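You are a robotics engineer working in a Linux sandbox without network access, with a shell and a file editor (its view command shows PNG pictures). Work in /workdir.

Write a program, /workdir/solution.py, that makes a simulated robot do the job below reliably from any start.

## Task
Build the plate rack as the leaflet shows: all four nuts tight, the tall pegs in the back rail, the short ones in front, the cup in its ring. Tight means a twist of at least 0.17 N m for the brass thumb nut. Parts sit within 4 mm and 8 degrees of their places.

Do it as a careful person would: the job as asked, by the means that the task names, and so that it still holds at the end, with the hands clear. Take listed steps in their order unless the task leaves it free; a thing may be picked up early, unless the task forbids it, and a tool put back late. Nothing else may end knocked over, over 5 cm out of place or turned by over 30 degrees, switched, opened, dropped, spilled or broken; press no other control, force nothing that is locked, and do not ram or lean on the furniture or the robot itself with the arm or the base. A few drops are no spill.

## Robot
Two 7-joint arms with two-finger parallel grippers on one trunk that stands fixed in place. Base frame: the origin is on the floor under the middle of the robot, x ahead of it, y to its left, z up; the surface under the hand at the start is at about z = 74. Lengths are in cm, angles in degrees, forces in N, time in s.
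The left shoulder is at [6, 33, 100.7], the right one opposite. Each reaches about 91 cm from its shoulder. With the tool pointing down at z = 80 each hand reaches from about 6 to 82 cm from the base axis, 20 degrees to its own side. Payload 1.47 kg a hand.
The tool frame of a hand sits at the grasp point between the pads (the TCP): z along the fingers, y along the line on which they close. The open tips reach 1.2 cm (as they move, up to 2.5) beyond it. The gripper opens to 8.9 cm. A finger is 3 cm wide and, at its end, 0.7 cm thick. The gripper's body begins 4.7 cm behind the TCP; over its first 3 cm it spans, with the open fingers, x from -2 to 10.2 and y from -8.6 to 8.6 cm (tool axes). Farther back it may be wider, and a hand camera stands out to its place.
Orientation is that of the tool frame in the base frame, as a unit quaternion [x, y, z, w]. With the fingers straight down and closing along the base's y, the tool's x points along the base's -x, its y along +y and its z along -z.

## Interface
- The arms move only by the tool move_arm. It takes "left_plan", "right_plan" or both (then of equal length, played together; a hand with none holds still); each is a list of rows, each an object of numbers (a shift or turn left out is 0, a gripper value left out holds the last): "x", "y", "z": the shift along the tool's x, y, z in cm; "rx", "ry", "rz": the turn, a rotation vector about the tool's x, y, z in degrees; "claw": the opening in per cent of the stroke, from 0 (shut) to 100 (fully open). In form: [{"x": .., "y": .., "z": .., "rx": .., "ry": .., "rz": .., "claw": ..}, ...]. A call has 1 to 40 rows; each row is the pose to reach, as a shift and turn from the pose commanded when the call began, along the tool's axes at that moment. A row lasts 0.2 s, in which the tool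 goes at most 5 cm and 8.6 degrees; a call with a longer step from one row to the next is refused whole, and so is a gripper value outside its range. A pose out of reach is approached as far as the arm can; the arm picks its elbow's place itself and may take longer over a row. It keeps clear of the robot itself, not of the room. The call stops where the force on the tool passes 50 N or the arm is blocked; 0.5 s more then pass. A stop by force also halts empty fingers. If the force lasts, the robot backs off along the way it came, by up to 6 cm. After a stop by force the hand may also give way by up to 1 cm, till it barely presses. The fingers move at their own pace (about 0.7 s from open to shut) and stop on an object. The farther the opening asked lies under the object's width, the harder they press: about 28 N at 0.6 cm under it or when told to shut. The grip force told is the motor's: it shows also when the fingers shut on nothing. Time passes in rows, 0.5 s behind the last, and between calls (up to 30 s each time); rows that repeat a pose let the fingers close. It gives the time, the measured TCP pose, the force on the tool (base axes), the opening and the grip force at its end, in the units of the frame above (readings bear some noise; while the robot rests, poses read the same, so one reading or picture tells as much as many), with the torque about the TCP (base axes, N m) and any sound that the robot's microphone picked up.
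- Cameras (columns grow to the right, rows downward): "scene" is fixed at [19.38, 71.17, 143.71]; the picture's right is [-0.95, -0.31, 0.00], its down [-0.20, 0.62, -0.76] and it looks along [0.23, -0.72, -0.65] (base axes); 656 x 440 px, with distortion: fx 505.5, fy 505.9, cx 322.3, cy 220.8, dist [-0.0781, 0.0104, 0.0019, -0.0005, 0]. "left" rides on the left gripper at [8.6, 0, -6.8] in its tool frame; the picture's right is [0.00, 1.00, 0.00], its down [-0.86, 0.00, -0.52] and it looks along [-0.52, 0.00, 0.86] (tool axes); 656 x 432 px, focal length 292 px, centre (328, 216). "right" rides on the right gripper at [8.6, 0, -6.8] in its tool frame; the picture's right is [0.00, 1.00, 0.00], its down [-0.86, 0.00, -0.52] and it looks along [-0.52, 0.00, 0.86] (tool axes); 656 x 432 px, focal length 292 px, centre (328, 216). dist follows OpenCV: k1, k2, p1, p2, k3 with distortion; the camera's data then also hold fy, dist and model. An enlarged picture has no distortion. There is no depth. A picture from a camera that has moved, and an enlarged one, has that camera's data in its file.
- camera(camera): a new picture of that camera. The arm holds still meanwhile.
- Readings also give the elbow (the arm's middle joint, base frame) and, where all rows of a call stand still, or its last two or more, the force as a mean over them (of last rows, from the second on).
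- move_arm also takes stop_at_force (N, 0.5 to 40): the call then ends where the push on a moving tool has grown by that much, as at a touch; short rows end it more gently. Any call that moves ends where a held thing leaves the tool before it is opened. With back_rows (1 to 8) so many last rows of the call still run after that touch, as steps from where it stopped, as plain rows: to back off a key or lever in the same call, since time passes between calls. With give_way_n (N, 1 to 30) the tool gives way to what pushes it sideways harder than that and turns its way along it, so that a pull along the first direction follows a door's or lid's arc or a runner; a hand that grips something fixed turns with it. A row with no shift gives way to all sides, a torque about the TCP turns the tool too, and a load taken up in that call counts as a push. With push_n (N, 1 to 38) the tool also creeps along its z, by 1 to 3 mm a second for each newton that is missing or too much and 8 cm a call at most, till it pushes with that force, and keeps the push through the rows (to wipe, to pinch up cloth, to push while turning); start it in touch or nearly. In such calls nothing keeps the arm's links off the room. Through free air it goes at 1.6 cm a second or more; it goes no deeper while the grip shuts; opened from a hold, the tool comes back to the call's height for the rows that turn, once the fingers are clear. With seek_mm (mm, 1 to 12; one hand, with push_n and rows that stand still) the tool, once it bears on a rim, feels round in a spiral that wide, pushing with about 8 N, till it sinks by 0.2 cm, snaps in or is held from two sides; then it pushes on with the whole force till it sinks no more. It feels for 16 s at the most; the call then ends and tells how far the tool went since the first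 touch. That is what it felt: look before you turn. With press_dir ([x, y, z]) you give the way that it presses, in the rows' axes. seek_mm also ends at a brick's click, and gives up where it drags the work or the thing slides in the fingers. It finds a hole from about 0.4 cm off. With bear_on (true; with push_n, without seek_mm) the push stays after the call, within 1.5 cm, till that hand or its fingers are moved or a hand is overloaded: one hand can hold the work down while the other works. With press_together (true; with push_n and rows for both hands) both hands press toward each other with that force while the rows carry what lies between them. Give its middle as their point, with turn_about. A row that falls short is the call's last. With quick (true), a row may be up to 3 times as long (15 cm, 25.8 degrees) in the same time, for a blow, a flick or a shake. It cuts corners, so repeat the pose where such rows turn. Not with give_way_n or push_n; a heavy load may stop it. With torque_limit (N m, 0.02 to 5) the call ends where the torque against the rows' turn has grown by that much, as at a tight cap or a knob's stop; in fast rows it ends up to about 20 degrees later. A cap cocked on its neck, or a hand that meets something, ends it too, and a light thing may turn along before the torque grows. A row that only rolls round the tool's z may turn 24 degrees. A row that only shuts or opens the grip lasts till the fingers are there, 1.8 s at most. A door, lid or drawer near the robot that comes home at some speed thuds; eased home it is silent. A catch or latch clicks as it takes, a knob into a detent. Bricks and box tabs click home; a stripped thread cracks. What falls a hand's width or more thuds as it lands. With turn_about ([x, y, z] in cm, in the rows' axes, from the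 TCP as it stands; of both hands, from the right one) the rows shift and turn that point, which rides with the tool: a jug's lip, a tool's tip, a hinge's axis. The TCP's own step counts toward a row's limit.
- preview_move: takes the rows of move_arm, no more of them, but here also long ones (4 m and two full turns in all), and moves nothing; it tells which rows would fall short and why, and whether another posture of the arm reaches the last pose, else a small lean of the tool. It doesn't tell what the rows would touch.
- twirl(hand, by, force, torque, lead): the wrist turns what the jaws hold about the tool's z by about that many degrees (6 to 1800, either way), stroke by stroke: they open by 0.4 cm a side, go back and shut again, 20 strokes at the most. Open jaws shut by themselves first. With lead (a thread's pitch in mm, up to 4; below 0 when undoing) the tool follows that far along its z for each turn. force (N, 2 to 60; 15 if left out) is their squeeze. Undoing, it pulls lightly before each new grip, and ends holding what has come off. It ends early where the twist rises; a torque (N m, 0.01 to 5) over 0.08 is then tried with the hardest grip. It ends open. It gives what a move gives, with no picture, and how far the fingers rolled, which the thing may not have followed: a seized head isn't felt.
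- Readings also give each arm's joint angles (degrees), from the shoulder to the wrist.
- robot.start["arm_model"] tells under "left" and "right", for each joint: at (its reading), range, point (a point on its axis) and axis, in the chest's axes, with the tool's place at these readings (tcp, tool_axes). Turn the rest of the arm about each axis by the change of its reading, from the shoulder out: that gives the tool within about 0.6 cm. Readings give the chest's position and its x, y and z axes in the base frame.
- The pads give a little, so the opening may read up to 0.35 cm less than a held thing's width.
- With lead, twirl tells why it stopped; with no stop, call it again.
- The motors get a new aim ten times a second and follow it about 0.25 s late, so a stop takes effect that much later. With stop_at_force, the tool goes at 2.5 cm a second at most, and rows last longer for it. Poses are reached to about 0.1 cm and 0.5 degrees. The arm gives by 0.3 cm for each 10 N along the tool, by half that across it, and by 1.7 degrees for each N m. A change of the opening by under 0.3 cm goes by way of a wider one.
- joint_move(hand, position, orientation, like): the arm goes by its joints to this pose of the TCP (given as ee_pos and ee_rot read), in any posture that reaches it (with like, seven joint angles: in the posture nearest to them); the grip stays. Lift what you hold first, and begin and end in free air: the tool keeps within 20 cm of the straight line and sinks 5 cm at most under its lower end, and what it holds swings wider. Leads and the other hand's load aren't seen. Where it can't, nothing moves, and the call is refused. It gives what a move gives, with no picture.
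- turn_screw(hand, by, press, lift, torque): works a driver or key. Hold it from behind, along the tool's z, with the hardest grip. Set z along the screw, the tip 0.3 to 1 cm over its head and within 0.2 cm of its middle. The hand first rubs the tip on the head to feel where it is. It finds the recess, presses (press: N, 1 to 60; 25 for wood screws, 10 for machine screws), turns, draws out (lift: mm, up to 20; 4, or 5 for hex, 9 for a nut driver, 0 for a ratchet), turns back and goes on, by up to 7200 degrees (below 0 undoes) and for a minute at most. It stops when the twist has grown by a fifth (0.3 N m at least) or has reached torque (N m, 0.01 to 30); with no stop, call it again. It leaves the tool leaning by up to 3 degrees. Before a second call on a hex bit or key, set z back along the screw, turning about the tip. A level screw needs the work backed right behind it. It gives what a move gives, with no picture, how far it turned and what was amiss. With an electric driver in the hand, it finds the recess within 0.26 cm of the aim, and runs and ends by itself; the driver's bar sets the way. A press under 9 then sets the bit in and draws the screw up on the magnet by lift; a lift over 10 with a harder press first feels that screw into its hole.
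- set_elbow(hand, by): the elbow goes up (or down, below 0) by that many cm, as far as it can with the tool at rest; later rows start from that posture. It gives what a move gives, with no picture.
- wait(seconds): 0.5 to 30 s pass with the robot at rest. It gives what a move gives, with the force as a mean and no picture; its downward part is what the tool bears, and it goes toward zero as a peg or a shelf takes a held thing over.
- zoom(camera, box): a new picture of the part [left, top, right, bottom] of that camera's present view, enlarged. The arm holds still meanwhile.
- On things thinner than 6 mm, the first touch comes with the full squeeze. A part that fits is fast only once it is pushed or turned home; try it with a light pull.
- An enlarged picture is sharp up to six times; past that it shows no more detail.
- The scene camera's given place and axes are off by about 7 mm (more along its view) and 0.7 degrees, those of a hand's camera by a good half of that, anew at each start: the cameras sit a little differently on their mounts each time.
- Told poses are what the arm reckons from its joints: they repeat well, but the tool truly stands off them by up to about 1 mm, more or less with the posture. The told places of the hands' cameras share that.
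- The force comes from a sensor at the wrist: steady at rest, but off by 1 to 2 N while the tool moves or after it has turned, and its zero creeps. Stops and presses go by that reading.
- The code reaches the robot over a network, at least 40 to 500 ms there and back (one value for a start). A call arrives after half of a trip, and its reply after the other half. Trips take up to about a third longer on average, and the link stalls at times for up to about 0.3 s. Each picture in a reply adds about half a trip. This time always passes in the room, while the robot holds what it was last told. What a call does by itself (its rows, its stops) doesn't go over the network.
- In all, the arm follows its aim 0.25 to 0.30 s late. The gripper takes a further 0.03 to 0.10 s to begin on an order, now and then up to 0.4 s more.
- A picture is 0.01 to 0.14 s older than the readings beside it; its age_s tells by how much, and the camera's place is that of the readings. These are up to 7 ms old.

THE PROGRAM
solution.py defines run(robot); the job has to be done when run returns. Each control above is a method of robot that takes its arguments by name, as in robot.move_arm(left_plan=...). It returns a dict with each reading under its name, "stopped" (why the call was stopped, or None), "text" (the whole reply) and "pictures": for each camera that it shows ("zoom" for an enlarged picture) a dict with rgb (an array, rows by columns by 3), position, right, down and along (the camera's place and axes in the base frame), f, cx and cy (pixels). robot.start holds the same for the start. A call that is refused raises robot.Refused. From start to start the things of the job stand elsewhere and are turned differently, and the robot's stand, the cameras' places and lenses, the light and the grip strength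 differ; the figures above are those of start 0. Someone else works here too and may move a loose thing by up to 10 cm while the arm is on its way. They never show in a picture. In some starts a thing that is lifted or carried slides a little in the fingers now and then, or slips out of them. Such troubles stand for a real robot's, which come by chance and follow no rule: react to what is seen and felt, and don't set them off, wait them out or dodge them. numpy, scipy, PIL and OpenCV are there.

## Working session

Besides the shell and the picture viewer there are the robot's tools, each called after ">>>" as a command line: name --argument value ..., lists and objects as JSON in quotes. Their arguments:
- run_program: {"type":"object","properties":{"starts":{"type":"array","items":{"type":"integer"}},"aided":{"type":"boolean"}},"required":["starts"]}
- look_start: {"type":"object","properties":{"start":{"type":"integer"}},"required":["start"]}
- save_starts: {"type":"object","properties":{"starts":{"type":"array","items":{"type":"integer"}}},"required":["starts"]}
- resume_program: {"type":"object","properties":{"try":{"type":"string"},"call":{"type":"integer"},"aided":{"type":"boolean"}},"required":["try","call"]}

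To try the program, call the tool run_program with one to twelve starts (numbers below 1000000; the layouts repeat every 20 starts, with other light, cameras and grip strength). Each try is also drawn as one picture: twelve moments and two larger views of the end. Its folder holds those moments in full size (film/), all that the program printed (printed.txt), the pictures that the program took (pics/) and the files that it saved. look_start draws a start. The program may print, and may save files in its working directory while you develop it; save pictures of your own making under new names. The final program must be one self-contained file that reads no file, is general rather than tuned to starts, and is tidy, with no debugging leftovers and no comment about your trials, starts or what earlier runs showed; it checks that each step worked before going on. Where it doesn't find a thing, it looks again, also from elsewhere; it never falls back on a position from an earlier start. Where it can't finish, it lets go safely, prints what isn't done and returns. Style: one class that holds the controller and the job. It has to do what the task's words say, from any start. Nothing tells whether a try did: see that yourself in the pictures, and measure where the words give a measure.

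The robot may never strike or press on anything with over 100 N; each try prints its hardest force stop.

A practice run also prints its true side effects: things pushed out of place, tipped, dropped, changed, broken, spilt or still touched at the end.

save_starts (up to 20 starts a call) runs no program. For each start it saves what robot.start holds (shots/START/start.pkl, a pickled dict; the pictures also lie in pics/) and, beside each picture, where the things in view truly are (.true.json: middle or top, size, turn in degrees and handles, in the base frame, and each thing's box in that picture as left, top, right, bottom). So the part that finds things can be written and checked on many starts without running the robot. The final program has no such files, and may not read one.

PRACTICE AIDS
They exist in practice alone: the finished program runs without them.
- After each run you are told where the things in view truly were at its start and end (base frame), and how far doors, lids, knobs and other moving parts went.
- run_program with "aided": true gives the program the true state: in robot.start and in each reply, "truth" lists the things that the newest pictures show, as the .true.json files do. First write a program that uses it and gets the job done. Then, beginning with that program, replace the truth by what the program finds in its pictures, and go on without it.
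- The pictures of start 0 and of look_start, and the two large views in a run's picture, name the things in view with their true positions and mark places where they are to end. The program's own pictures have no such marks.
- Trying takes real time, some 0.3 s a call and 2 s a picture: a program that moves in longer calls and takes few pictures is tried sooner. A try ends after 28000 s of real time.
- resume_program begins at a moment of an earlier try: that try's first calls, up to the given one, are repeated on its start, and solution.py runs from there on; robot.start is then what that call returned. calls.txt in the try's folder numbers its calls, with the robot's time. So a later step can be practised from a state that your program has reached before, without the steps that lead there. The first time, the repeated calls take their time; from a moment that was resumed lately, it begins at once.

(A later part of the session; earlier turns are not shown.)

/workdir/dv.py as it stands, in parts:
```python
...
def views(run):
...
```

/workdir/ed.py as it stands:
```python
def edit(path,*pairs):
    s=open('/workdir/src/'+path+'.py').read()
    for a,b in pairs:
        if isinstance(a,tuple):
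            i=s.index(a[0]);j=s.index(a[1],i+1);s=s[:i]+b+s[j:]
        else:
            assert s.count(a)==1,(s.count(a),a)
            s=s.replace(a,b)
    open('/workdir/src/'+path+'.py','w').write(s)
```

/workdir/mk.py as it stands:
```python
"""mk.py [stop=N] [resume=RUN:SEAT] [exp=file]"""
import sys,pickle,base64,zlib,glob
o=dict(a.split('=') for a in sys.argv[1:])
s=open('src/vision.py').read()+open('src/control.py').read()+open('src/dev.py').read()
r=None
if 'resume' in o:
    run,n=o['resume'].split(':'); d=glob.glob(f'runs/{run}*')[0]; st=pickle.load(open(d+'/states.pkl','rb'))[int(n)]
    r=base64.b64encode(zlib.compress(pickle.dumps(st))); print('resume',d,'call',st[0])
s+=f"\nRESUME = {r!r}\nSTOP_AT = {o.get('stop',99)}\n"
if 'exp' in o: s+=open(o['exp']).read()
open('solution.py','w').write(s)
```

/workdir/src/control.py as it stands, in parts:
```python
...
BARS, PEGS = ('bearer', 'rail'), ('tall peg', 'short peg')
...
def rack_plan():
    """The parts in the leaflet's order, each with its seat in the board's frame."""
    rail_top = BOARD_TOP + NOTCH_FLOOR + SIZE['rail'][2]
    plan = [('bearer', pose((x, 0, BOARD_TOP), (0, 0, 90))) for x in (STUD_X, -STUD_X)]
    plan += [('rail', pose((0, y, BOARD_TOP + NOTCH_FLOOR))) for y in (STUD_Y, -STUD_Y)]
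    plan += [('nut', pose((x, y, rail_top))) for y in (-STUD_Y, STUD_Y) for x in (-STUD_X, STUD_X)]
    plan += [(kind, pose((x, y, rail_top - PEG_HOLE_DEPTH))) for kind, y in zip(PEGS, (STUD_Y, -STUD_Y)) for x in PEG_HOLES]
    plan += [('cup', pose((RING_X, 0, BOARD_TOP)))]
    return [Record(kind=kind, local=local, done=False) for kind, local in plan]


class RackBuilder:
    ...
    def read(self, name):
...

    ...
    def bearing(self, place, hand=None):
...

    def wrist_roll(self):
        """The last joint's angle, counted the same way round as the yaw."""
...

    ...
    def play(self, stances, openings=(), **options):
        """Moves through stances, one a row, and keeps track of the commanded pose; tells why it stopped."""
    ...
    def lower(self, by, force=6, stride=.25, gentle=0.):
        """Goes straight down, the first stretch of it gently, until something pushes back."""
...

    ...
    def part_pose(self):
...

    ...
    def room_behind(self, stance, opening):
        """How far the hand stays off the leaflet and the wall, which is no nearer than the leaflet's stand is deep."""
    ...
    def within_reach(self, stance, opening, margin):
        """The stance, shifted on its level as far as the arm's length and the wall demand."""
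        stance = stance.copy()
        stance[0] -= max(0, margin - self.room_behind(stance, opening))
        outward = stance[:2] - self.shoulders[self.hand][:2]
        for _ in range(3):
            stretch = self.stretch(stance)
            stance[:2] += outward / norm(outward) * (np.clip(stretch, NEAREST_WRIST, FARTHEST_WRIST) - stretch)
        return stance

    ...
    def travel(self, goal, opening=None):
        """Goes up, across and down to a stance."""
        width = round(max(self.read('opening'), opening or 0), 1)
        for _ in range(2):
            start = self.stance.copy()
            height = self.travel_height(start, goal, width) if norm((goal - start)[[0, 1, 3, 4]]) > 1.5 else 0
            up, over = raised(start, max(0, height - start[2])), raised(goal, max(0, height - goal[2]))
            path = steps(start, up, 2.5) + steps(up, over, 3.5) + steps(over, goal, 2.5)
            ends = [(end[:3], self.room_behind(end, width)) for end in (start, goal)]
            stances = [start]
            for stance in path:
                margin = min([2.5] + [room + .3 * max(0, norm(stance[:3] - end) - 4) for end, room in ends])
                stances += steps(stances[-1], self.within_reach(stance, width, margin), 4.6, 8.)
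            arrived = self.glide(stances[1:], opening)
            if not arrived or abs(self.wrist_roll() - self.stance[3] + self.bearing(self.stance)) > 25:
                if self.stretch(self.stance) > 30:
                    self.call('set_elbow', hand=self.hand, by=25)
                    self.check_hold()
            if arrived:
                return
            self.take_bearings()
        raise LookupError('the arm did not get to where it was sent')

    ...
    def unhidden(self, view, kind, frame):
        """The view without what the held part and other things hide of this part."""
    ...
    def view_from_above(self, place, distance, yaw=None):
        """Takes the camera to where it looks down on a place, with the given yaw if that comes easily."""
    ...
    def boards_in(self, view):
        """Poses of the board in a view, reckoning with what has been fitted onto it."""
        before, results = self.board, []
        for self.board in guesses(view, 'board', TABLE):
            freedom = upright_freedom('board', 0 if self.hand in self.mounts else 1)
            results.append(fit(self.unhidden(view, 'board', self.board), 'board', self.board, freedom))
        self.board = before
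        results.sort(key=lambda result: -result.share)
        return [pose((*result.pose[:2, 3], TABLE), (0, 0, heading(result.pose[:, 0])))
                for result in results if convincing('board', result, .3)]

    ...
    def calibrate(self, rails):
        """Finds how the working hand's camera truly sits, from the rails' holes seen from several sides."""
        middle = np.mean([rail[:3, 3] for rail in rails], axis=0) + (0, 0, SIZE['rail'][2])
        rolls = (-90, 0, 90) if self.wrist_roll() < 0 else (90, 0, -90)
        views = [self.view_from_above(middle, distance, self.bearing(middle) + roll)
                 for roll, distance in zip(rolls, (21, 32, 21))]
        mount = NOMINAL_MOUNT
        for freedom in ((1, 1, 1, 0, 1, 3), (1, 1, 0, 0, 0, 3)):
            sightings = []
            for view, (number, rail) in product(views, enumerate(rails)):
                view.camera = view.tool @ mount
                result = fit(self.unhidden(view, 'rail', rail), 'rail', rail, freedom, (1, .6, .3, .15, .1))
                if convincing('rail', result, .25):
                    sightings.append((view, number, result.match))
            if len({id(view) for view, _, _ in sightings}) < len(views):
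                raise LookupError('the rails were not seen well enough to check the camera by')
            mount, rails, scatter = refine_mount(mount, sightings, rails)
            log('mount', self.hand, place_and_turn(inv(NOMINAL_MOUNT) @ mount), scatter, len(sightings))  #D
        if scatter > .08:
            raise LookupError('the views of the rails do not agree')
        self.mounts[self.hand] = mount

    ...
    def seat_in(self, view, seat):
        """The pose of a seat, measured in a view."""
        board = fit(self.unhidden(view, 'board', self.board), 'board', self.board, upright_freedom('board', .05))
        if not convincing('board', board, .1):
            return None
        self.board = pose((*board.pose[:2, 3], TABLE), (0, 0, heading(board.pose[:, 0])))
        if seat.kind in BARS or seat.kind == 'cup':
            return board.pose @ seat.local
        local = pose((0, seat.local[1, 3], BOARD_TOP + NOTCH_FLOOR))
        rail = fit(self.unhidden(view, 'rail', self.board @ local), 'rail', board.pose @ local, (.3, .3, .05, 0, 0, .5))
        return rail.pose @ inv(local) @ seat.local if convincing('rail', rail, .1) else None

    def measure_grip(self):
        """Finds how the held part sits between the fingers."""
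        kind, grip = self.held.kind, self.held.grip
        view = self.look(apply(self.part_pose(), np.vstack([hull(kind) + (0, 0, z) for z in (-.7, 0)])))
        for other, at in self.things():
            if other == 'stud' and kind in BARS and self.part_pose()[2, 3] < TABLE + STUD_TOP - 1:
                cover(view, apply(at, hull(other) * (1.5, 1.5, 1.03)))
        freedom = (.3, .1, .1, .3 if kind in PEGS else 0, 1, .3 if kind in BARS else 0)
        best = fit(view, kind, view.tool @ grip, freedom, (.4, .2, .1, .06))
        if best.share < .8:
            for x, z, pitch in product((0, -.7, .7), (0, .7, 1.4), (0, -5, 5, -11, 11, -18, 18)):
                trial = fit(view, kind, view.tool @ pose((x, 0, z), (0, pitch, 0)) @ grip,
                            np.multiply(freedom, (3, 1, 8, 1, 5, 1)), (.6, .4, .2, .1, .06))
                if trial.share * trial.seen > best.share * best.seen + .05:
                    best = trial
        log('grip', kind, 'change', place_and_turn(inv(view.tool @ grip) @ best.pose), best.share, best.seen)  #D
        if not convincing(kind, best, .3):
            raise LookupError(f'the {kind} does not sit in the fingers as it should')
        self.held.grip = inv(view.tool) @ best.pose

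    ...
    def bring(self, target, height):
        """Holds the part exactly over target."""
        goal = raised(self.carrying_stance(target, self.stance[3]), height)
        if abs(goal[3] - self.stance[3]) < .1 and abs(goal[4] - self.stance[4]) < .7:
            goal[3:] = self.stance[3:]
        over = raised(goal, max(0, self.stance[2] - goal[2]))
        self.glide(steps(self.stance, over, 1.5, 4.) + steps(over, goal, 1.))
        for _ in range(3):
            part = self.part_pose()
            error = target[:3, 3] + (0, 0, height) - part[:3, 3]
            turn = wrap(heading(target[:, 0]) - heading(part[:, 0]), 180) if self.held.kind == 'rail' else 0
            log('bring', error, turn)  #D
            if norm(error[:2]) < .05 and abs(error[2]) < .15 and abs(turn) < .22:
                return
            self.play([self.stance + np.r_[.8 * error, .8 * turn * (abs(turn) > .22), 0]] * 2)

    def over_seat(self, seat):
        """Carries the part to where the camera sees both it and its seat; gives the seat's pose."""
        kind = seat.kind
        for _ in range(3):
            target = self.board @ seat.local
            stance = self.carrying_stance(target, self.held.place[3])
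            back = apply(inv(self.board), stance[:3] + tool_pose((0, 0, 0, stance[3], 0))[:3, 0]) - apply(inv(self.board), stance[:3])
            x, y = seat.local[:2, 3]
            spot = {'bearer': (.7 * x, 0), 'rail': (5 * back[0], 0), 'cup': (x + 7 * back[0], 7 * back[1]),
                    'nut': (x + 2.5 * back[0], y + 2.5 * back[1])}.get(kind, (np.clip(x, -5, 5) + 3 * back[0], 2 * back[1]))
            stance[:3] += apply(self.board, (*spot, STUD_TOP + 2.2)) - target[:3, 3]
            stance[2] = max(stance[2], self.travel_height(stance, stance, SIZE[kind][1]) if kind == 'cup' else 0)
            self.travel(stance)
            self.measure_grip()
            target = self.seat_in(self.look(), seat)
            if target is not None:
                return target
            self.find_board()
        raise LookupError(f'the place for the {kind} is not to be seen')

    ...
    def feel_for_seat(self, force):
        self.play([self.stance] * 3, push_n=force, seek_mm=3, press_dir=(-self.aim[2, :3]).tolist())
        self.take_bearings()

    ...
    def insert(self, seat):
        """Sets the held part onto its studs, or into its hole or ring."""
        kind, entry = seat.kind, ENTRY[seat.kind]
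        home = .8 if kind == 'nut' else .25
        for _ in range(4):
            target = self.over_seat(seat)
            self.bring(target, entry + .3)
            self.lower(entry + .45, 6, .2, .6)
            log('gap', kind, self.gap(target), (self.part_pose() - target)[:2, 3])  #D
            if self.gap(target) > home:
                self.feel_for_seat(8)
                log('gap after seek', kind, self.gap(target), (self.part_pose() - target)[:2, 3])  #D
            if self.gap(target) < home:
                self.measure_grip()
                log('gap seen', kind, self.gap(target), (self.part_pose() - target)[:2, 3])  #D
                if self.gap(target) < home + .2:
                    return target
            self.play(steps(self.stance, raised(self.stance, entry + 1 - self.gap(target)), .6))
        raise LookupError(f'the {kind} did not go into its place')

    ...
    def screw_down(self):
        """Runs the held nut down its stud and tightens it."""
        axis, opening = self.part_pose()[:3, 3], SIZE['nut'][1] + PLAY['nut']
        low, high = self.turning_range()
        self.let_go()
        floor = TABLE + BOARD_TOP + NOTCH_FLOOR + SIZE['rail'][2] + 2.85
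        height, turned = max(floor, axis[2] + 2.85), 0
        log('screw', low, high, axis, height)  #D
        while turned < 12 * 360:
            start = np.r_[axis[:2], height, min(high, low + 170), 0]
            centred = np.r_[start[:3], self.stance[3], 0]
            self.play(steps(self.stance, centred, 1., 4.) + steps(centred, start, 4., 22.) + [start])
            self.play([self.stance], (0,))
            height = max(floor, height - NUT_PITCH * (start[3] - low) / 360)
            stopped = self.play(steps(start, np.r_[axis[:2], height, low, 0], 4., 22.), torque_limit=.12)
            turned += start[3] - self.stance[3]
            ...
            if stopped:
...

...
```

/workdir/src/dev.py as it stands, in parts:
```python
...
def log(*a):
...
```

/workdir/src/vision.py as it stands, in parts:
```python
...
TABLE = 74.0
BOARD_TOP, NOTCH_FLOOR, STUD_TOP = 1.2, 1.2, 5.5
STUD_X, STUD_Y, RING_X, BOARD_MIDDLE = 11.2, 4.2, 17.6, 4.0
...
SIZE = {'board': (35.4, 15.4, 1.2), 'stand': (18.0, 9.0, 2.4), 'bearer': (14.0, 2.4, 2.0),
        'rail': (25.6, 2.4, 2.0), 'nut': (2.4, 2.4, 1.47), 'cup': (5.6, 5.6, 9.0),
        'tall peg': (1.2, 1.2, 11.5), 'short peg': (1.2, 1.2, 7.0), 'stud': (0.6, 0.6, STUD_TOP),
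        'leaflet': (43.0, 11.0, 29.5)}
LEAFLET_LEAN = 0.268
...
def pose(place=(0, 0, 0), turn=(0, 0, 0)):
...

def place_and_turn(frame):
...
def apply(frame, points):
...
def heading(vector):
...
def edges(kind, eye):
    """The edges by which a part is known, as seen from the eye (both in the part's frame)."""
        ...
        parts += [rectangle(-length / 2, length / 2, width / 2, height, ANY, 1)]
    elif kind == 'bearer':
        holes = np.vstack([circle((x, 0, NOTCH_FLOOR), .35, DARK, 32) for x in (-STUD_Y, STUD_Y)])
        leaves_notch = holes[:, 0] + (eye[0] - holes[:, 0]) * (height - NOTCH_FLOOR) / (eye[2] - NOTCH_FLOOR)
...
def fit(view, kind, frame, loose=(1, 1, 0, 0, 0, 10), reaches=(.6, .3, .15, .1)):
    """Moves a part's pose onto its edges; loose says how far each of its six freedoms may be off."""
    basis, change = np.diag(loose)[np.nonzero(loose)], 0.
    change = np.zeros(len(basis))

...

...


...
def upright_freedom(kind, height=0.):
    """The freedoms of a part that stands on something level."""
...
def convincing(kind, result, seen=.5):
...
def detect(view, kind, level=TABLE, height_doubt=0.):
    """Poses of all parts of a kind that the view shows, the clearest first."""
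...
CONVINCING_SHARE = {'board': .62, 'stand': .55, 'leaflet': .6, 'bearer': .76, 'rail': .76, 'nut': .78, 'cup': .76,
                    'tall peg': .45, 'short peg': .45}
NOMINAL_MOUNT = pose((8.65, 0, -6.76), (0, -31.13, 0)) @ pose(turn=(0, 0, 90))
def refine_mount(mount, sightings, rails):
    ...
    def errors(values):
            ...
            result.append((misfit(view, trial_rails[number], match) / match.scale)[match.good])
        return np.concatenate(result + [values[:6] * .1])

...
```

```bash
cd /workdir && cat > p1.py <<'E'
from ed import edit
edit('vision',
("""        'leaflet': (43.0, 11.0, 29.5)}""","""        'leaflet': (43.0, 11.0, 29.5), 'rack': (25.6, 10.8, 4.4)}
RAIL_SEATS = [(0, y, BOARD_TOP + NOTCH_FLOOR) for y in (STUD_Y, -STUD_Y)]"""),
("""    elif kind == 'bearer':
        holes""","""    elif kind == 'rack':
        parts = [part + np.r_[seat, np.zeros(6)] for seat in RAIL_SEATS for part in edges('rail', eye - seat)]
    elif kind == 'bearer':
        holes"""),
("""    basis, change = np.diag(loose)[np.nonzero(loose)], 0.
""","""    basis = np.diag(loose)[np.nonzero(loose)]
"""),
("'tall peg': .45, 'short peg': .45}","'rack': .7, 'tall peg': .45, 'short peg': .45}"),
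("[values[:6] * .1]","[values[:6] * .3]"),
)
edit('control',
("""    plan += [('rail', pose((0, y, BOARD_TOP + NOTCH_FLOOR))) for y in (STUD_Y, -STUD_Y)]""","""    plan += [('rail', pose(seat)) for seat in RAIL_SEATS]"""),
("rail_top = BOARD_TOP + NOTCH_FLOOR + SIZE['rail'][2]","rail_top = SIZE['rack'][2]"),
("floor = TABLE + BOARD_TOP + NOTCH_FLOOR + SIZE['rail'][2] + 2.85","floor = TABLE + SIZE['rack'][2] + 2.85"),
("""        width = round(max(self.read('opening'), opening or 0), 1)
""","""        width = round(max(self.read('opening'), opening or 0), 1)
        if self.room_behind(goal, opening or width) < .2:
            raise LookupError('there is no room for the hand before the leaflet')
"""),
("""                for result in results if convincing('board', result, .3)]""",
"""                for result in results if convincing('board', result, .25) and (before is None or (
                    result.pose[:, 0] @ before[:, 0] > .5 and norm(result.pose[:, 3] - before[:, 3]) < 14))]

    def leaflets_in(self, view):
        return [frame for frame in detect(view, 'leaflet') if apply(inv(frame), self.board[:3, 3])[1] < -SIZE['board'][1] / 2]"""),
(("        rolls = (-90, 0, 90)","        mount = NOMINAL_MOUNT\n"),
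"""        views, way = [], -1 if self.wrist_roll() > 0 else 1
        for roll, distance, aside in ((-90, 21, 0), (0, 30, 11), (0, 30, -11), (90, 21, 0)):
            yaw = self.bearing(middle) + way * roll
            views.append(self.view_from_above(apply(pose(middle, (0, 0, yaw)), (0, aside, 0)), distance, yaw))
"""),
(("        board = fit(self.unhidden(view, 'board', self.board), 'board', self.board, upright_freedom('board', .05))","        local = pose((0, seat"),
"""        base = 'board' if seat.kind in BARS or seat.kind == 'cup' else 'rack'
        board = fit(self.unhidden(view, base, self.board), base, self.board, upright_freedom(base, .05))
        log(base, place_and_turn(inv(self.board) @ board.pose), board.share, board.seen)  #D
        if not convincing(base, board, .1):
            return None
        self.board = pose((*board.pose[:2, 3], TABLE), (0, 0, heading(board.pose[:, 0])))
        if base == 'board':
            return board.pose @ seat.local
"""),
("""        return rail.pose @ inv(local)""","""        log('rail', place_and_turn(inv(board.pose @ local) @ rail.pose), rail.share, rail.seen)  #D
        return rail.pose @ inv(local)"""),
("freedom = (.3, .1, .1, .3 if kind in PEGS else 0, 1, .3 if kind in BARS else 0)","freedom = (.3, .15, .1, .6 if kind in PEGS else 0, 1, .6 if kind in BARS else 0)"),
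("if not convincing(kind, best, .3):","if not convincing(kind, best, .2):"),
("""        for _ in range(3):
            part = self.part_pose()""","""        for _ in range(2):
            part = self.part_pose()"""),
("""            if norm(error[:2]) < .05 and abs(error[2]) < .15 and abs(turn) < .22:
                return
            self.play([self.stance + np.r_[.8 * error, .8 * turn * (abs(turn) > .22), 0]] * 2)""",
"""            if norm(error[:2]) < .07 and abs(error[2]) < .15 and abs(turn) < .3:
                return
            self.play([self.stance + np.r_[.7 * error, .7 * turn * (abs(turn) > .3), 0]] * 2)"""),
("""                    'nut': (x + 2.5 * back[0], y + 2.5 * back[1])}""","""                    'nut': (.7 * x, 0)}"""),
("self.lower(entry + .45, 6, .2, .6)","self.lower(entry + .45, 10 if kind in BARS else 6, .2, .6)"),
("seek_mm=3","seek_mm=2.5"),
)
E
python3 p1.py && python3 mk.py
```

```text
(no output)
```

>>> run_program --starts '[20,21,35,24,26]' --aided true

```text
start 20: the program ran to its end; ended at 38 s after 22 calls; force stops 0; side effects: none; picture: runs/011_start20/film.png
truly, at the start (base frame, cm): blue drip board middle [52.7, 5.8, 76.8], turned -91.0 degrees; notched bearer middle [48.7, 28.8, 75.0], turned -96.0 degrees; peg rail middle [30.4, 6.2, 75.0], turned -87.0 degrees; notched bearer middle [55.9, 35.2, 75.0], turned -91.0 degrees; peg rail middle [36.8, 6.2, 75.0], turned -83.0 degrees; short peg middle [59.7, -24.4, 77.9], turned -83.0 degrees; short peg middle [56.1, -24.8, 77.9], turned -83.0 degrees; short peg middle [52.6, -25.3, 77.9], turned -83.0 degrees; short peg middle [49.0, -25.7, 77.9], turned -83.0 degrees; short peg middle [45.4, -26.1, 77.9], turned -83.0 degrees; tall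 peg middle [60.4, -29.9, 80.1], turned -83.0 degrees; tall peg middle [56.8, -30.4, 80.1], turned -83.0 degrees; tall peg middle [53.2, -30.8, 80.1], turned -83.0 degrees; tall peg middle [49.7, -31.2, 80.1], turned -83.0 degrees; tall peg middle [46.1, -31.7, 80.1], turned -83.0 degrees; cutlery cup middle [34.3, 32.9, 78.5], turned -77.0 degrees
truly, at the end (base frame, cm): blue drip board middle [52.7, 5.8, 76.8], turned -91.0 degrees; notched bearer middle [48.7, 28.8, 75.0], turned -96.0 degrees; peg rail middle [30.4, 6.2, 75.0], turned -87.0 degrees; notched bearer middle [55.9, 35.2, 75.0], turned -91.0 degrees; peg rail middle [36.8, 6.2, 75.0], turned -83.0 degrees; short peg middle [59.7, -24.4, 77.9], turned -83.0 degrees; short peg middle [56.1, -24.8, 77.9], turned -83.0 degrees; short peg middle [52.6, -25.3, 77.9], turned -83.0 degrees; short peg middle [49.0, -25.7, 77.9], turned -83.0 degrees; short peg middle [45.4, -26.1, 77.9], turned -83.0 degrees; tall peg middle [60.4, -29.9, 80.1], turned -83.0 degrees; tall peg middle [56.8, -30.4, 80.1], turned -83.0 degrees; tall peg middle [53.2, -30.8, 80.1], turned -83.0 degrees; tall peg middle [49.7, -31.2, 80.1], turned -83.0 degrees; tall peg middle [46.1, -31.7, 80.1], turned -83.0 degrees; cutlery cup middle [34.3, 32.9, 78.5], turned -77.0 degrees
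Trying again: there is no room for the hand before the leaflet.
Trying again: there is no room for the hand before the leaflet.
Trying again: there is no room for the hand before the leaflet.
Trying again: there is no room for the hand before the leaflet.
Trying again: there is no room for the hand before the leaflet.
Stopped: a step went wrong time and again. Not done: bearer, bearer, rail, rail, nut, nut, nut, nut, tall peg, tall peg, tall peg, tall peg, tall peg, short peg, short peg, short peg, short peg, short peg, cup
Traceback (most recent call last):
  File "solution.py", line 1113, in run
    EXPERIMENT(b) if 'EXPERIMENT' in globals() else b.build()
                                                    ~~~~~~~^^
  File "solution.py", line 1068, in build
    self.park()
    ~~~~~~~~~^^
  File "solution.py", line 642, in park
    self.travel(np.array([32, 60 * side, 106, 46 * side, 0]))
    ~~~~~~~~~~~^^^^^^^^^^^^^^^^^^^^^^^^^^^^^^^^^^^^^^^^^^^^^^
  File "solution.py", line 618, in travel
    raise LookupError('there is no room for the hand before the leaflet')
LookupError: there is no room for the hand before the leaflet

start 21: the program ran to its end; ended at 1052 s after 531 calls; force stops 0; side effects: pr cup is still touched; picture: runs/011_start21/film.png
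truly, at the start (base frame, cm): blue drip board middle [47.3, 24.9, 76.8], turned -91.0 degrees; notched bearer middle [33.6, 54.4, 75.0], turned -60.0 degrees; peg rail middle [27.2, 23.2, 75.0], turned -82.0 degrees; notched bearer middle [59.1, 53.7, 75.0], turned -96.0 degrees; peg rail middle [36.2, 35.4, 75.0], turned -89.0 degrees; short peg middle [59.7, -6.0, 77.9], turned -104.0 degrees; short peg middle [56.2, -5.1, 77.9], turned -104.0 degrees; short peg middle [52.7, -4.2, 77.9], turned -104.0 degrees; short peg middle [49.2, -3.4, 77.9], turned -104.0 degrees; short peg middle [45.7, -2.5, 77.9], turned -104.0 degrees; tall peg middle [58.3, -11.4, 80.1], turned -104.0 degrees; tall peg middle [54.8, -10.5, 80.1], turned -104.0 degrees; tall peg middle [51.3, -9.7, 80.1], turned -104.0 degrees; tall peg middle [47.8, -8.8, 80.1], turned -104.0 degrees; tall peg middle [44.3, -7.9, 80.1], turned -104.0 degrees; cutlery cup middle [28.4, 41.8, 78.5], turned 104.0 degrees
truly, at the end (base frame, cm): blue drip board middle [47.2, 24.9, 76.8], turned -91.0 degrees; notched bearer middle [47.1, 17.7, 76.2], turned -91.0 degrees; peg rail middle [51.5, 28.8, 77.4], turned -91.0 degrees; notched bearer middle [47.6, 40.1, 76.2], turned -91.0 degrees; peg rail middle [43.1, 28.9, 77.4], turned -91.0 degrees; short peg middle [43.0, 22.1, 80.3], turned -123.0 degrees; short peg middle [43.0, 25.5, 80.3], turned 179.0 degrees; short peg middle [43.1, 28.9, 80.3], turned 167.0 degrees; short peg middle [43.2, 32.3, 80.3], turned -179.0 degrees; short peg middle [43.3, 35.7, 80.3], turned 179.0 degrees; tall peg middle [51.4, 22.0, 82.5], turned -136.0 degrees; tall peg middle [51.5, 25.4, 82.5], turned 179.0 degrees; tall peg middle [51.5, 28.8, 82.5], turned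 179.0 degrees; tall peg middle [51.6, 32.2, 82.5], turned 179.0 degrees; tall peg middle [51.7, 35.6, 82.5], turned 179.0 degrees; cutlery cup middle [32.2, 60.2, 103.4], turned 150.0 degrees
Trying again: the tall peg does not sit in the fingers as it should.
Trying again: the short peg does not sit in the fingers as it should.
Trying again: the short peg does not sit in the fingers as it should.
Trying again: the short peg does not sit in the fingers as it should.
Stopped: no board is to be seen. Not done: cup

start 35: the program ran to its end; ended at 1240 s after 672 calls; force stops 0; side effects: pr peg5 is still touched; picture: runs/011_start35/film.png
truly, at the start (base frame, cm): blue drip board middle [57.8, 17.1, 76.8], turned -90.0 degrees; notched bearer middle [56.6, 41.7, 75.0], turned -98.0 degrees; peg rail middle [37.3, 18.7, 75.0], turned -88.0 degrees; notched bearer middle [57.0, 50.9, 75.0], turned 98.0 degrees; peg rail middle [46.4, 14.2, 75.0], turned -93.0 degrees; short peg middle [74.2, -9.9, 77.9], turned -100.0 degrees; short peg middle [70.6, -9.2, 77.9], turned -100.0 degrees; short peg middle [67.1, -8.6, 77.9], turned -100.0 degrees; short peg middle [63.5, -8.0, 77.9], turned -100.0 degrees; short peg middle [60.0, -7.3, 77.9], turned -100.0 degrees; tall peg middle [73.2, -15.4, 80.1], turned -100.0 degrees; tall peg middle [69.6, -14.7, 80.1], turned -100.0 degrees; tall peg middle [66.1, -14.1, 80.1], turned -100.0 degrees; tall peg middle [62.5, -13.5, 80.1], turned -100.0 degrees; tall peg middle [59.0, -12.8, 80.1], turned -100.0 degrees; cutlery cup middle [42.8, 39.0, 78.5], turned -140.0 degrees
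truly, at the end (base frame, cm): blue drip board middle [57.7, 17.2, 76.8], turned -90.0 degrees; notched bearer middle [57.7, 10.0, 76.2], turned -90.0 degrees; peg rail middle [61.9, 21.2, 77.4], turned -90.0 degrees; peg rail middle [53.5, 21.3, 77.4], turned -90.0 degrees; short peg middle [74.1, -9.9, 77.9], turned -100.0 degrees; short peg middle [70.6, -9.3, 77.9], turned -100.0 degrees; short peg middle [67.0, -8.6, 77.9], turned -100.0 degrees; short peg middle [63.5, -8.0, 77.9], turned -100.0 degrees; short peg middle [59.9, -7.4, 77.9], turned -100.0 degrees; tall peg middle [30.1, -58.0, 102.0], turned 150.0 degrees; tall peg middle [61.9, 17.8, 82.5], turned -180.0 degrees; tall peg middle [61.9, 21.2, 82.5], turned -179.0 degrees; cutlery cup middle [42.8, 39.0, 78.5], turned -140.0 degrees; brass thumb nut middle [61.9, 10.0, 79.1], turned 128.0 degrees; brass thumb nut middle [53.5, 10.0, 79.1], turned -175.0 degrees; spray arm middle [39.5, -63.7, 74.9], turned -90.0 degrees
Trying again: the place for the tall peg is not to be seen.
Trying again: the place for the tall peg is not to be seen.
Trying again: the place for the tall peg is not to be seen.
Trying again: the place for the tall peg is not to be seen.
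Trying again: the place for the tall peg is not to be seen.
Stopped: a step went wrong time and again. Not done: tall peg, short peg, short peg, short peg, short peg, short peg, cup

start 24: the program ran to its end; ended at 1032 s after 505 calls; force stops 0; side effects: pr peg5 is still touched; picture: runs/011_start24/film.png
truly, at the start (base frame, cm): blue drip board middle [50.0, 8.9, 76.8], turned -93.0 degrees; notched bearer middle [48.7, 31.5, 75.0], turned -86.0 degrees; peg rail middle [32.3, 13.4, 75.0], turned -97.0 degrees; notched bearer middle [49.4, 41.8, 75.0], turned -84.0 degrees; peg rail middle [38.1, 10.7, 75.0], turned -91.0 degrees; short peg middle [57.8, -21.6, 77.9], turned -119.0 degrees; short peg middle [54.6, -19.9, 77.9], turned -119.0 degrees; short peg middle [51.5, -18.2, 77.9], turned -119.0 degrees; short peg middle [48.3, -16.4, 77.9], turned -119.0 degrees; short peg middle [45.2, -14.7, 77.9], turned -119.0 degrees; tall peg middle [55.1, -26.5, 80.1], turned -119.0 degrees; tall peg middle [52.0, -24.8, 80.1], turned -119.0 degrees; tall peg middle [48.8, -23.1, 80.1], turned -119.0 degrees; tall peg middle [45.6, -21.4, 80.1], turned -119.0 degrees; tall peg middle [42.5, -19.6, 80.1], turned -119.0 degrees; cutlery cup middle [35.9, 39.8, 78.5], turned -112.0 degrees
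truly, at the end (base frame, cm): blue drip board middle [49.5, 9.0, 76.8], turned -92.0 degrees; notched bearer middle [49.2, 1.8, 76.2], turned -92.0 degrees; peg rail middle [53.8, 12.8, 77.4], turned -92.0 degrees; notched bearer middle [50.1, 24.2, 76.2], turned -92.0 degrees; peg rail middle [45.4, 13.2, 77.4], turned -92.0 degrees; short peg middle [57.8, -21.6, 77.9], turned -119.0 degrees; short peg middle [54.6, -19.9, 77.9], turned -119.0 degrees; short peg middle [51.5, -18.1, 77.9], turned -119.0 degrees; short peg middle [48.3, -16.4, 77.9], turned -119.0 degrees; short peg middle [45.2, -14.7, 77.9], turned -119.0 degrees; tall peg middle [32.3, -60.2, 101.4], turned -124.0 degrees; tall peg middle [53.7, 9.4, 82.5], turned 168.0 degrees; tall peg middle [53.8, 12.8, 82.5], turned 178.0 degrees; cutlery cup middle [35.9, 39.8, 78.5], turned -112.0 degrees; brass thumb nut middle [53.4, 1.6, 79.1], turned 177.0 degrees; brass thumb nut middle [45.9, 24.4, 79.1], turned 146.0 degrees
Trying again: the fingers did not get hold of the nut.
Trying again: the tall peg does not sit in the fingers as it should.
Trying again: the tall peg does not sit in the fingers as it should.
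Trying again: the tall peg does not sit in the fingers as it should.
Trying again: the tall peg does not sit in the fingers as it should.
Trying again: the tall peg does not sit in the fingers as it should.
Trying again: the tall peg does not sit in the fingers as it should.
Trying again: the tall peg does not sit in the fingers as it should.
Trying again: the tall peg does not sit in the fingers as it should.
Stopped: a step went wrong time and again. Not done: tall peg, short peg, short peg, short peg, short peg, short peg, cup

start 26: the program ran to its end; ended at 1280 s after 669 calls; force stops 0; side effects: pr peg5 is still touched; picture: runs/011_start26/film.png
truly, at the start (base frame, cm): blue drip board middle [51.4, 6.6, 76.8], turned -91.0 degrees; notched bearer middle [48.5, 27.7, 75.0], turned -92.0 degrees; peg rail middle [30.2, 16.4, 75.0], turned -91.0 degrees; notched bearer middle [56.0, 37.8, 75.0], turned 101.0 degrees; peg rail middle [38.3, 9.8, 75.0], turned -99.0 degrees; short peg middle [56.0, -17.6, 77.9], turned -74.0 degrees; short peg middle [52.5, -18.6, 77.9], turned -74.0 degrees; short peg middle [49.1, -19.6, 77.9], turned -74.0 degrees; short peg middle [45.6, -20.5, 77.9], turned -74.0 degrees; short peg middle [42.1, -21.5, 77.9], turned -74.0 degrees; tall peg middle [57.5, -23.0, 80.1], turned -74.0 degrees; tall peg middle [54.0, -24.0, 80.1], turned -74.0 degrees; tall peg middle [50.6, -25.0, 80.1], turned -74.0 degrees; tall peg middle [47.1, -25.9, 80.1], turned -74.0 degrees; tall peg middle [43.7, -26.9, 80.1], turned -74.0 degrees; cutlery cup middle [39.2, 36.6, 78.5], turned -98.0 degrees
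truly, at the end (base frame, cm): blue drip board middle [51.3, 6.7, 76.8], turned -91.0 degrees; notched bearer middle [51.2, -0.5, 76.2], turned -91.0 degrees; peg rail middle [55.5, 10.7, 77.4], turned -91.0 degrees; notched bearer middle [51.5, 21.9, 76.2], turned 89.0 degrees; peg rail middle [47.1, 10.7, 77.4], turned -91.0 degrees; short peg middle [56.0, -17.6, 77.9], turned -74.0 degrees; short peg middle [52.5, -18.6, 77.9], turned -74.0 degrees; short peg middle [49.1, -19.5, 77.9], turned -74.0 degrees; short peg middle [45.6, -20.5, 77.9], turned -74.0 degrees; short peg middle [42.1, -21.5, 77.9], turned -74.0 degrees; tall peg middle [31.9, -60.1, 101.2], turned -136.0 degrees; tall peg middle [55.2, 3.1, 80.0], turned 0.0 degrees; tall peg middle [55.5, 10.7, 82.5], turned 0.0 degrees; tall peg middle [55.5, 14.1, 82.5], turned -105.0 degrees; tall peg middle [55.6, 17.5, 82.5], turned -106.0 degrees; cutlery cup middle [39.2, 36.6, 78.5], turned -98.0 degrees
Trying again: the fingers met something on their way down to the bearer.
Trying again: the tall peg does not sit in the fingers as it should.
Trying again: the tall peg does not sit in the fingers as it should.
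Trying again: the tall peg does not sit in the fingers as it should.
Trying again: the tall peg does not sit in the fingers as it should.
Trying again: the tall peg does not sit in the fingers as it should.
Trying again: the place for the tall peg is not to be seen.
Trying again: the place for the tall peg is not to be seen.
Trying again: the place for the tall peg is not to be seen.
Trying again: the place for the tall peg is not to be seen.
Trying again: the place for the tall peg is not to be seen.
Stopped: a step went wrong time and again. Not done: tall peg, short peg, short peg, short peg, short peg, short peg, cup
```

```bash
cd /workdir && cat > seg.sh <<'E'
#!/bin/bash
# seg.sh RUN FROMSEAT [TOSEAT]
awk -v a=$2 -v b=${3:-$2} '/^==== SEAT/{on=($3>=a&&$3<=b)} on' runs/$1/log.txt | sed -e "s/stopped in row/row/; s/'stop_at_force': /saf/; s/it sank and bears again, or is held from two sides/SANK/; s/the left tool went since the first touch/went/; s/the right tool went since the first touch/went/; s/ ez [0-9]*//" | cut -c1-${W:-190}
E
chmod +x seg.sh; ./seg.sh 011_start21 4 | grep -v "l mv [0-9]* \[" | head -50;  ./seg.sh 011_start21 8 9
```

```text
==== SEAT 4 call 84
plan nut left 2.18 [34.55 17.02 77.03 45. 8.] [43.44 40.24 81.43 88.66 8.] 0
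#86 V30 look_closely 2.4
#88 t186.3 l mv 6 {saf7} [34.54 16.99 77.03] [45. 8.2 -0.1] F [0.2 -0.2 -0.1] M [0.02 0.03 0.01] o3.25 J 93
#91 V31 measure_grip 4.1
grip nut change [0.03 -0.01 0.03 -0. 0.29 -0.] 1 0.821
#92 V32 over_seat 1
rack [0.04 -0.02 0.03 0. 0. 0.32] 1 0.197
rail [0.01 -0.02 -0.01 0. 0. -0.02] 1 0.204
bring [0.03 0.04 0.05] 0
#94 t196.4 l mv 14 {saf6} [43.37 40.18 81.97] [88.6 8.1 0.1] F [0. 0. 0.2] M [0.01 0.04 0.01] o2.57 J 91 row 11: FORCE LINE
gap nut 0.558 [0.05 0.03]
#95 V33 measure_grip 4.1
grip nut change [-0. -0. 0.02 -0. 0.29 -0.] 1 0.821
gap seen nut 0.581 [0.05 0.03]
screw -163 157 [43.39 40.19 79.01] 81.9
#99 t204.0 l mv 8 {'torque_limit': 0.12} [43.31 40.15 81.85] [-162.8 0.2 0.1] F [-4. 0.4 4.2] M [-0.31 -0.26 0.09] o2.52 J -174
#103 t211.9 l mv 8 {'torque_limit': 0.12} [43.34 40.15 81.83] [-163. 0.1 0.1] F [-4. -0.2 4.5] M [-0.32 -0.16 0.1] o2.57 J -174
#107 t219.9 l mv 8 {'torque_limit': 0.12} [43.31 40.16 81.72] [-162.9 0.1 0.] F [-4.2 -0.2 4.9] M [-0.2 -0.3 0.1] o2.48 J -174
#111 t228.2 l mv 8 {'torque_limit': 0.12} [43.36 40.17 81.67] [-163.1 0.3 0.2] F [-3.9 0. 4.8] M [-0.25 -0.27 0.1] o2.52 J -174
#115 t236.2 l mv 8 {'torque_limit': 0.12} [43.33 40.17 81.67] [-162.8 0.3 0.1] F [-3.7 -0.6 4.7] M [-0.22 -0.28 0.09] o2.57 J -174
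#119 t244.1 l mv 8 {'torque_limit': 0.12} [43.32 40.18 81.6] [-162.9 0.3 0.1] F [-4.2 -0.2 4.6] M [-0.22 -0.28 0.11] o2.48 J -174
#123 t252.3 l mv 8 {'torque_limit': 0.12} [43.34 40.15 81.56] [-162.9 0.2 0.] F [-4.2 0.2 5.5] M [-0.24 -0.17 0.08] o2.52 J -174
#127 t259.5 l mv 8 {'torque_limit': 0.12} [43.34 40.16 81.52] [-162.8 0.3 0.2] F [-3.8 0.7 4.3] M [-0.3 -0.27 0.07] o2.57 J -174
#131 t266.6 l mv 8 {'torque_limit': 0.12} [43.32 40.15 81.43] [-162.9 0. -0.1] F [-3.6 -0.1 5.1] M [-0.25 -0.21 0.1] o2.52 J -174
#135 t274.1 l mv 8 {'torque_limit': 0.12} [43.34 40.19 81.39] [-163. 0.1 -0.1] F [-4.5 0.2 4.5] M [-0.19 -0.32 0.1] o2.52 J -174
#139 t281.3 l mv 8 {'torque_limit': 0.12} [43.3 40.16 81.33] [-162.9 0.3 0.1] F [-4.4 0.3 4.8] M [-0.19 -0.29 0.09] o2.57 J -174
#143 t288.6 l mv 8 {'torque_limit': 0.12} [43.37 40.18 81.29] [-163.1 0.2 -0.1] F [-4.5 1.2 4.2] M [-0.31 -0.29 0.09] o2.48 J -174
#147 t295.6 l mv 8 {'torque_limit': 0.12} [43.41 40.21 81.26] [-119.3 0. 0.] F [-0.8 2.1 2.] M [-0.15 -0.16 -0.06] o2.48 J -130 row 7: the torque grew by the amount asked MEAS
turned 2.17e+03
#150 t310.8 l twirl {'by': 40, 'lead': 1.0, 'torque': 0.28} [43.4 40.2 81.3] [-124.2 -0.1 0.1] F [-1.3 1.2 2.4] M [-0.21 -0.22 0.05] o3.93 J -135 the twist at the wrist rose to the torque as
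#153 V34 check_seated 3.2
seated nut [0.08 -0.05 0.18 0. 0. -0.] 0.893 1
==== SEAT 8 call 312
#313 t603.1 l mv 11 [48.82 0.32 95.74] [-121.7 15.2 0.1] o8.87 J -93
#314 V57 view_from_above 1
stand [51.94 -7.09 74. 0. 0. -13.34]
plan tall peg left 0.432 [44.29 -8.15 84.9 -13.34 0.] [51.57 35.56 87.25 -91.02 0.] 0
#315 t609.6 l mv 19 [44.19 -8.21 91.38] [-13.7 -0.1 -0.1] o2.07 J 37
#316 V58 look_closely 1.9
#317 t611.3 l mv 4 [44.19 -8.04 88.85] [-13.7 -0.1 -0.1] o2.07 J 38
#318 t614.6 l mv 13 {saf7} [44.14 -8.07 84.86] [-13.7 -0.1 -0.1] F [0. 0.7 0.3] M [-0.11 0. 0.] o2.07 J 38
#319 t615.9 l mv 2 [44.14 -8.08 84.87] [-13.7 -0.1 -0.1] o1.21 J 38
#320 t621.3 l mv 23 [47.29 30.97 92.25] [-91.1 -0. -0.2] o1.21 J -87
#321 V59 measure_grip 1.9
grip tall peg change [0.03 -0.01 -0.02 0.08 0.06 -0.] 0.947 0.564
#322 V60 over_seat 1
rack [-0.03 0.04 0.02 0. 0. -0.26] 1 0.748
rail [-0.03 0.03 -0.03 0. 0. -0.18] 1 0.748
#323 t624.7 l mv 11 [51.78 35.74 89.19] [-91.1 -0.2 0.] o1.21 J -95
bring [-0.08 -0.04 -0.] 0
#324 t625.8 l mv 2 [51.69 35.7 89.22] [-91.1 -0.2 0.] o1.21 J -95
bring [0.01 -0. -0.03] 0
#325 t629.9 l mv 17 {saf6} [51.69 35.71 87.28] [-91.1 -0.2 0.] F [-0.2 0.2 0.4] M [-0.05 -0.08 0.01] o1.21 J -95 row 17: FORCE LINE
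gap tall peg 0.0433 [-0.01 0.01]
#326 V61 measure_grip 1.9
grip tall peg change [-0.37 -0.02 0.16 -0.04 3.44 -0.] 0.464 0.554
gap seen tall peg 0.209 [-0.02 0.38]
#327 t631.9 l mv 2 [51.69 35.72 87.28] [-91.1 -0.2 0.] o2.07 J -95
#328 t633.8 l mv 6 [51.66 35.7 91.79] [-91.1 -0.2 0.] o2.07 J -94
#329 V62 check_seated 2.1
seated tall peg [-0.08 -0.02 -0.04 0. 0. 0.] 0.406 1
==== SEAT 9 call 329
plan tall peg left 0.39 [47.72 -8.96 84.9 -13.34 0.] [51.57 32.17 87.25 -91.28 0.] 0
#330 t638.7 l mv 17 [47.74 -8.99 91.32] [-13.2 -0.1 -0.1] o2.07 J 34
#331 V63 look_closely 1.6
#332 t640.4 l mv 4 [47.61 -8.92 88.82] [-13.2 -0.1 -0.1] o2.07 J 34
#333 t643.7 l mv 13 {saf7} [47.65 -8.9 84.88] [-13.2 -0.1 -0.1] F [-0.4 0.2 0.] M [-0.02 -0.06 0.] o2.07 J 35
#334 t645.0 l mv 2 [47.65 -8.9 84.89] [-13.2 -0.1 -0.1] o1.21 J 35
#335 t650.1 l mv 22 [47.37 29.3 92.18] [-91.1 0. 0.2] o1.21 J -85
#336 V64 measure_grip 1.9
grip tall peg change [0.16 -0.02 0.01 -0.01 -0.2 -0.] 0.931 0.574
#337 V65 over_seat 1
rack [0.04 -0.05 0.01 0. 0. 0.13] 1 0.694
rail [-0.02 0.02 -0.02 0. 0. -0.15] 1 0.631
#338 t653.3 l mv 10 [51.54 32.34 89.14] [-91.1 0. 0.2] o1.21 J -91
bring [0.05 0. 0.03] 0
#339 t657.4 l mv 17 {saf6} [51.63 32.36 87.26] [-91.1 0. 0.2] F [-0.7 -0.1 2.9] M [0.05 0.04 -0.01] o1.21 J -91
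gap tall peg 0.0375 [0.04 0.02]
#340 V66 measure_grip 1.9
grip tall peg change [-0.01 -0.03 -0. -0.05 0.02 -0.] 0.379 0.574
TROUBLE the tall peg does not sit in the fingers as it should
#341 t661.5 l mv 14 [47.27 29.37 92.19] [-91.1 0. 0.2] o1.21 J -85
#342 V67 measure_grip 1.9
grip tall peg change [-0.02 0.05 -0.01 0.29 0.05 0.] 0.947 0.564
#343 V68 over_seat 1
rack [0.02 -0.01 0. 0. 0. -0.03] 0.997 0.697
rail [-0.03 0.03 -0.03 0. 0. -0.12] 1 0.631
#344 t664.7 l mv 10 [51.55 32.3 89.2] [-91.3 -0.2 -0.3] o1.21 J -91
bring [-0.1 -0.02 -0.03] 0
#345 t665.8 l mv 2 [51.44 32.25 89.19] [-91.3 -0.2 -0.3] o1.21 J -91
bring [0.01 0.03 -0.02] 0
#346 t669.9 l mv 17 {saf6} [51.51 32.29 87.27] [-91.3 -0.2 -0.2] F [0.5 1. 3.3] M [0.06 -0.02 0.01] o1.21 J -91
gap tall peg 0.0475 [0.03 0.01]
#347 V69 measure_grip 1.9
grip tall peg change [-0.91 -0.01 0.13 -0.03 5.74 -0.02] 0.545 0.545
gap seen tall peg 0.178 [0.04 0.92]
#348 t672.0 l mv 2 [51.45 32.26 87.1] [-91.3 -0.2 -0.2] o2.07 J -91
#349 t673.9 l mv 6 [51.43 32.28 91.59] [-91.3 -0.2 -0.3] o2.07 J -90
#350 V70 check_seated 2
seated tall peg [0.02 0.04 0.05 0. 0. -0.] 0.455 1
```

```bash
cd /workdir && for s in 21 35 24 26; do echo == $s; grep -E "^(mount|turned|seated nut)|twirl" runs/011_start$s/log.txt | sed -e "s/.*twirl.*J/twirl J/; s/the twist at the wrist rose to the torque asked for/ROSE/" | cut -c1-150; done
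```

```text
== 21
mount left [-0. -0.34 0.59 0.17 0.04 0.12] 0.0213 8
mount left [-0. -0.34 0.59 0.18 0.05 0.12] 0.0214 8
turned 2.17e+03
twirl J -135 ez 130 ROSE {'fingers rolled': 1.0, 'strokes': 2}
seated nut [0.08 -0.05 0.18 0. 0. -0.] 0.893 1
turned 170
twirl J -145 ez 130 {'fingers rolled': 40.0, 'strokes': 1}
seated nut [-0.14 0.14 0.37 0. 0. 0.] 0.661 1
turned 2.18e+03
twirl J 80 ez 128 ROSE {'fingers rolled': 27.0, 'strokes': 2}
seated nut [-0.05 0.02 0.16 0. 0. 0.] 1 1
turned 520
twirl J -142 ez 128 {'fingers rolled': 40.0, 'strokes': 1}
seated nut [-0.04 0.03 0.31 0. 0. -0.] 0.821 1
== 35
mount left [-0.11 0.07 0.28 0.44 -0.11 0.26] 0.022 8
mount left [-0.11 0.07 0.28 0.44 -0.11 0.26] 0.0219 8
turned 2.17e+03
twirl J -115 ez 128 ROSE {'fingers rolled': 17.0, 'strokes': 2}
seated nut [0.1 -0.13 0.2 0. 0. -0.] 0.857 1
turned 2.17e+03
twirl J -118 ez 126 ROSE {'fingers rolled': 10.0, 'strokes': 2}
seated nut [0.1 -0.12 0.24 0. 0. -0.] 0.911 1
turned 2.17e+03
twirl J 89 ez 124 ROSE {'fingers rolled': 1.0, 'strokes': 2}
seated nut [-0.03 -0.03 0.19 0. 0. -0.] 0.964 1
turned 2.18e+03
twirl J -117 ez 121 ROSE {'fingers rolled': 10.0, 'strokes': 2}
seated nut [0.1 -0.09 0.2 0. 0. -0.] 0.893 1
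mount right [0.28 0.26 0.94 -0.53 0.34 -0.03] 0.0223 8
mount right [0.27 0.25 0.94 -0.54 0.36 -0.02] 0.0203 8
== 24
mount left [-0.03 -0.17 0.49 0.24 0.39 0.59] 0.0264 8
mount left [-0.03 -0.16 0.49 0.24 0.4 0.59] 0.0267 8
turned 2.19e+03
twirl J -150 ez 129 {'fingers rolled': 40.0, 'strokes': 2}
seated nut [0.02 -0.07 0.19 0. 0. -0.] 0.911 1
turned 2.17e+03
twirl J -143 ez 125 {'fingers rolled': 40.0, 'strokes': 2}
seated nut [-0.03 -0.1 0.19 0. 0. -0.] 0.946 1
turned 1.68e+03
twirl J -139 ez 127 {'fingers rolled': 40.0, 'strokes': 1}
seated nut [-0.09 -0.42 -0.01 0. 0. 0.] 0.732 1
turned 2.17e+03
twirl J -128 ez 120 ROSE {'fingers rolled': 21.0, 'strokes': 2}
seated nut [-0.04 -0.14 0.27 0. 0. -0.] 0.911 1
mount right [-0.07 -0.32 -0.09 -0.26 -0.3 0.14] 0.0259 8
mount right [-0.07 -0.31 -0.07 -0.22 -0.28 0.12] 0.0236 5
== 26
mount left [-0.33 0.1 -0.24 0.01 0.09 0.] 0.0241 8
mount left [-0.33 0.1 -0.24 0.01 0.09 -0.] 0.024 8
turned 2.18e+03
twirl J -107 ez 129 ROSE {'fingers rolled': 1.0, 'strokes': 2}
seated nut [0.03 -0.08 0.25 0. 0. -0.] 0.875 1
turned 2.18e+03
twirl J -119 ez 125 ROSE {'fingers rolled': 11.0, 'strokes': 2}
seated nut [0. -0.14 0.17 0. 0. -0.] 0.982 1
turned 2.18e+03
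twirl J -130 ez 126 ROSE {'fingers rolled': 21.0, 'strokes': 2}
seated nut [0.07 -0.07 0.2 0. 0. 0.] 0.857 1
turned 2.17e+03
twirl J -113 ez 121 ROSE {'fingers rolled': 17.0, 'strokes': 2}
seated nut [0.09 -0.09 0.22 0. 0. -0.] 0.875 1
mount right [0.18 0.4 0.59 -0.16 -0.91 0.08] 0.0185 8
mount right [0.18 0.39 0.59 -0.16 -0.91 0.08] 0.0145 8
```

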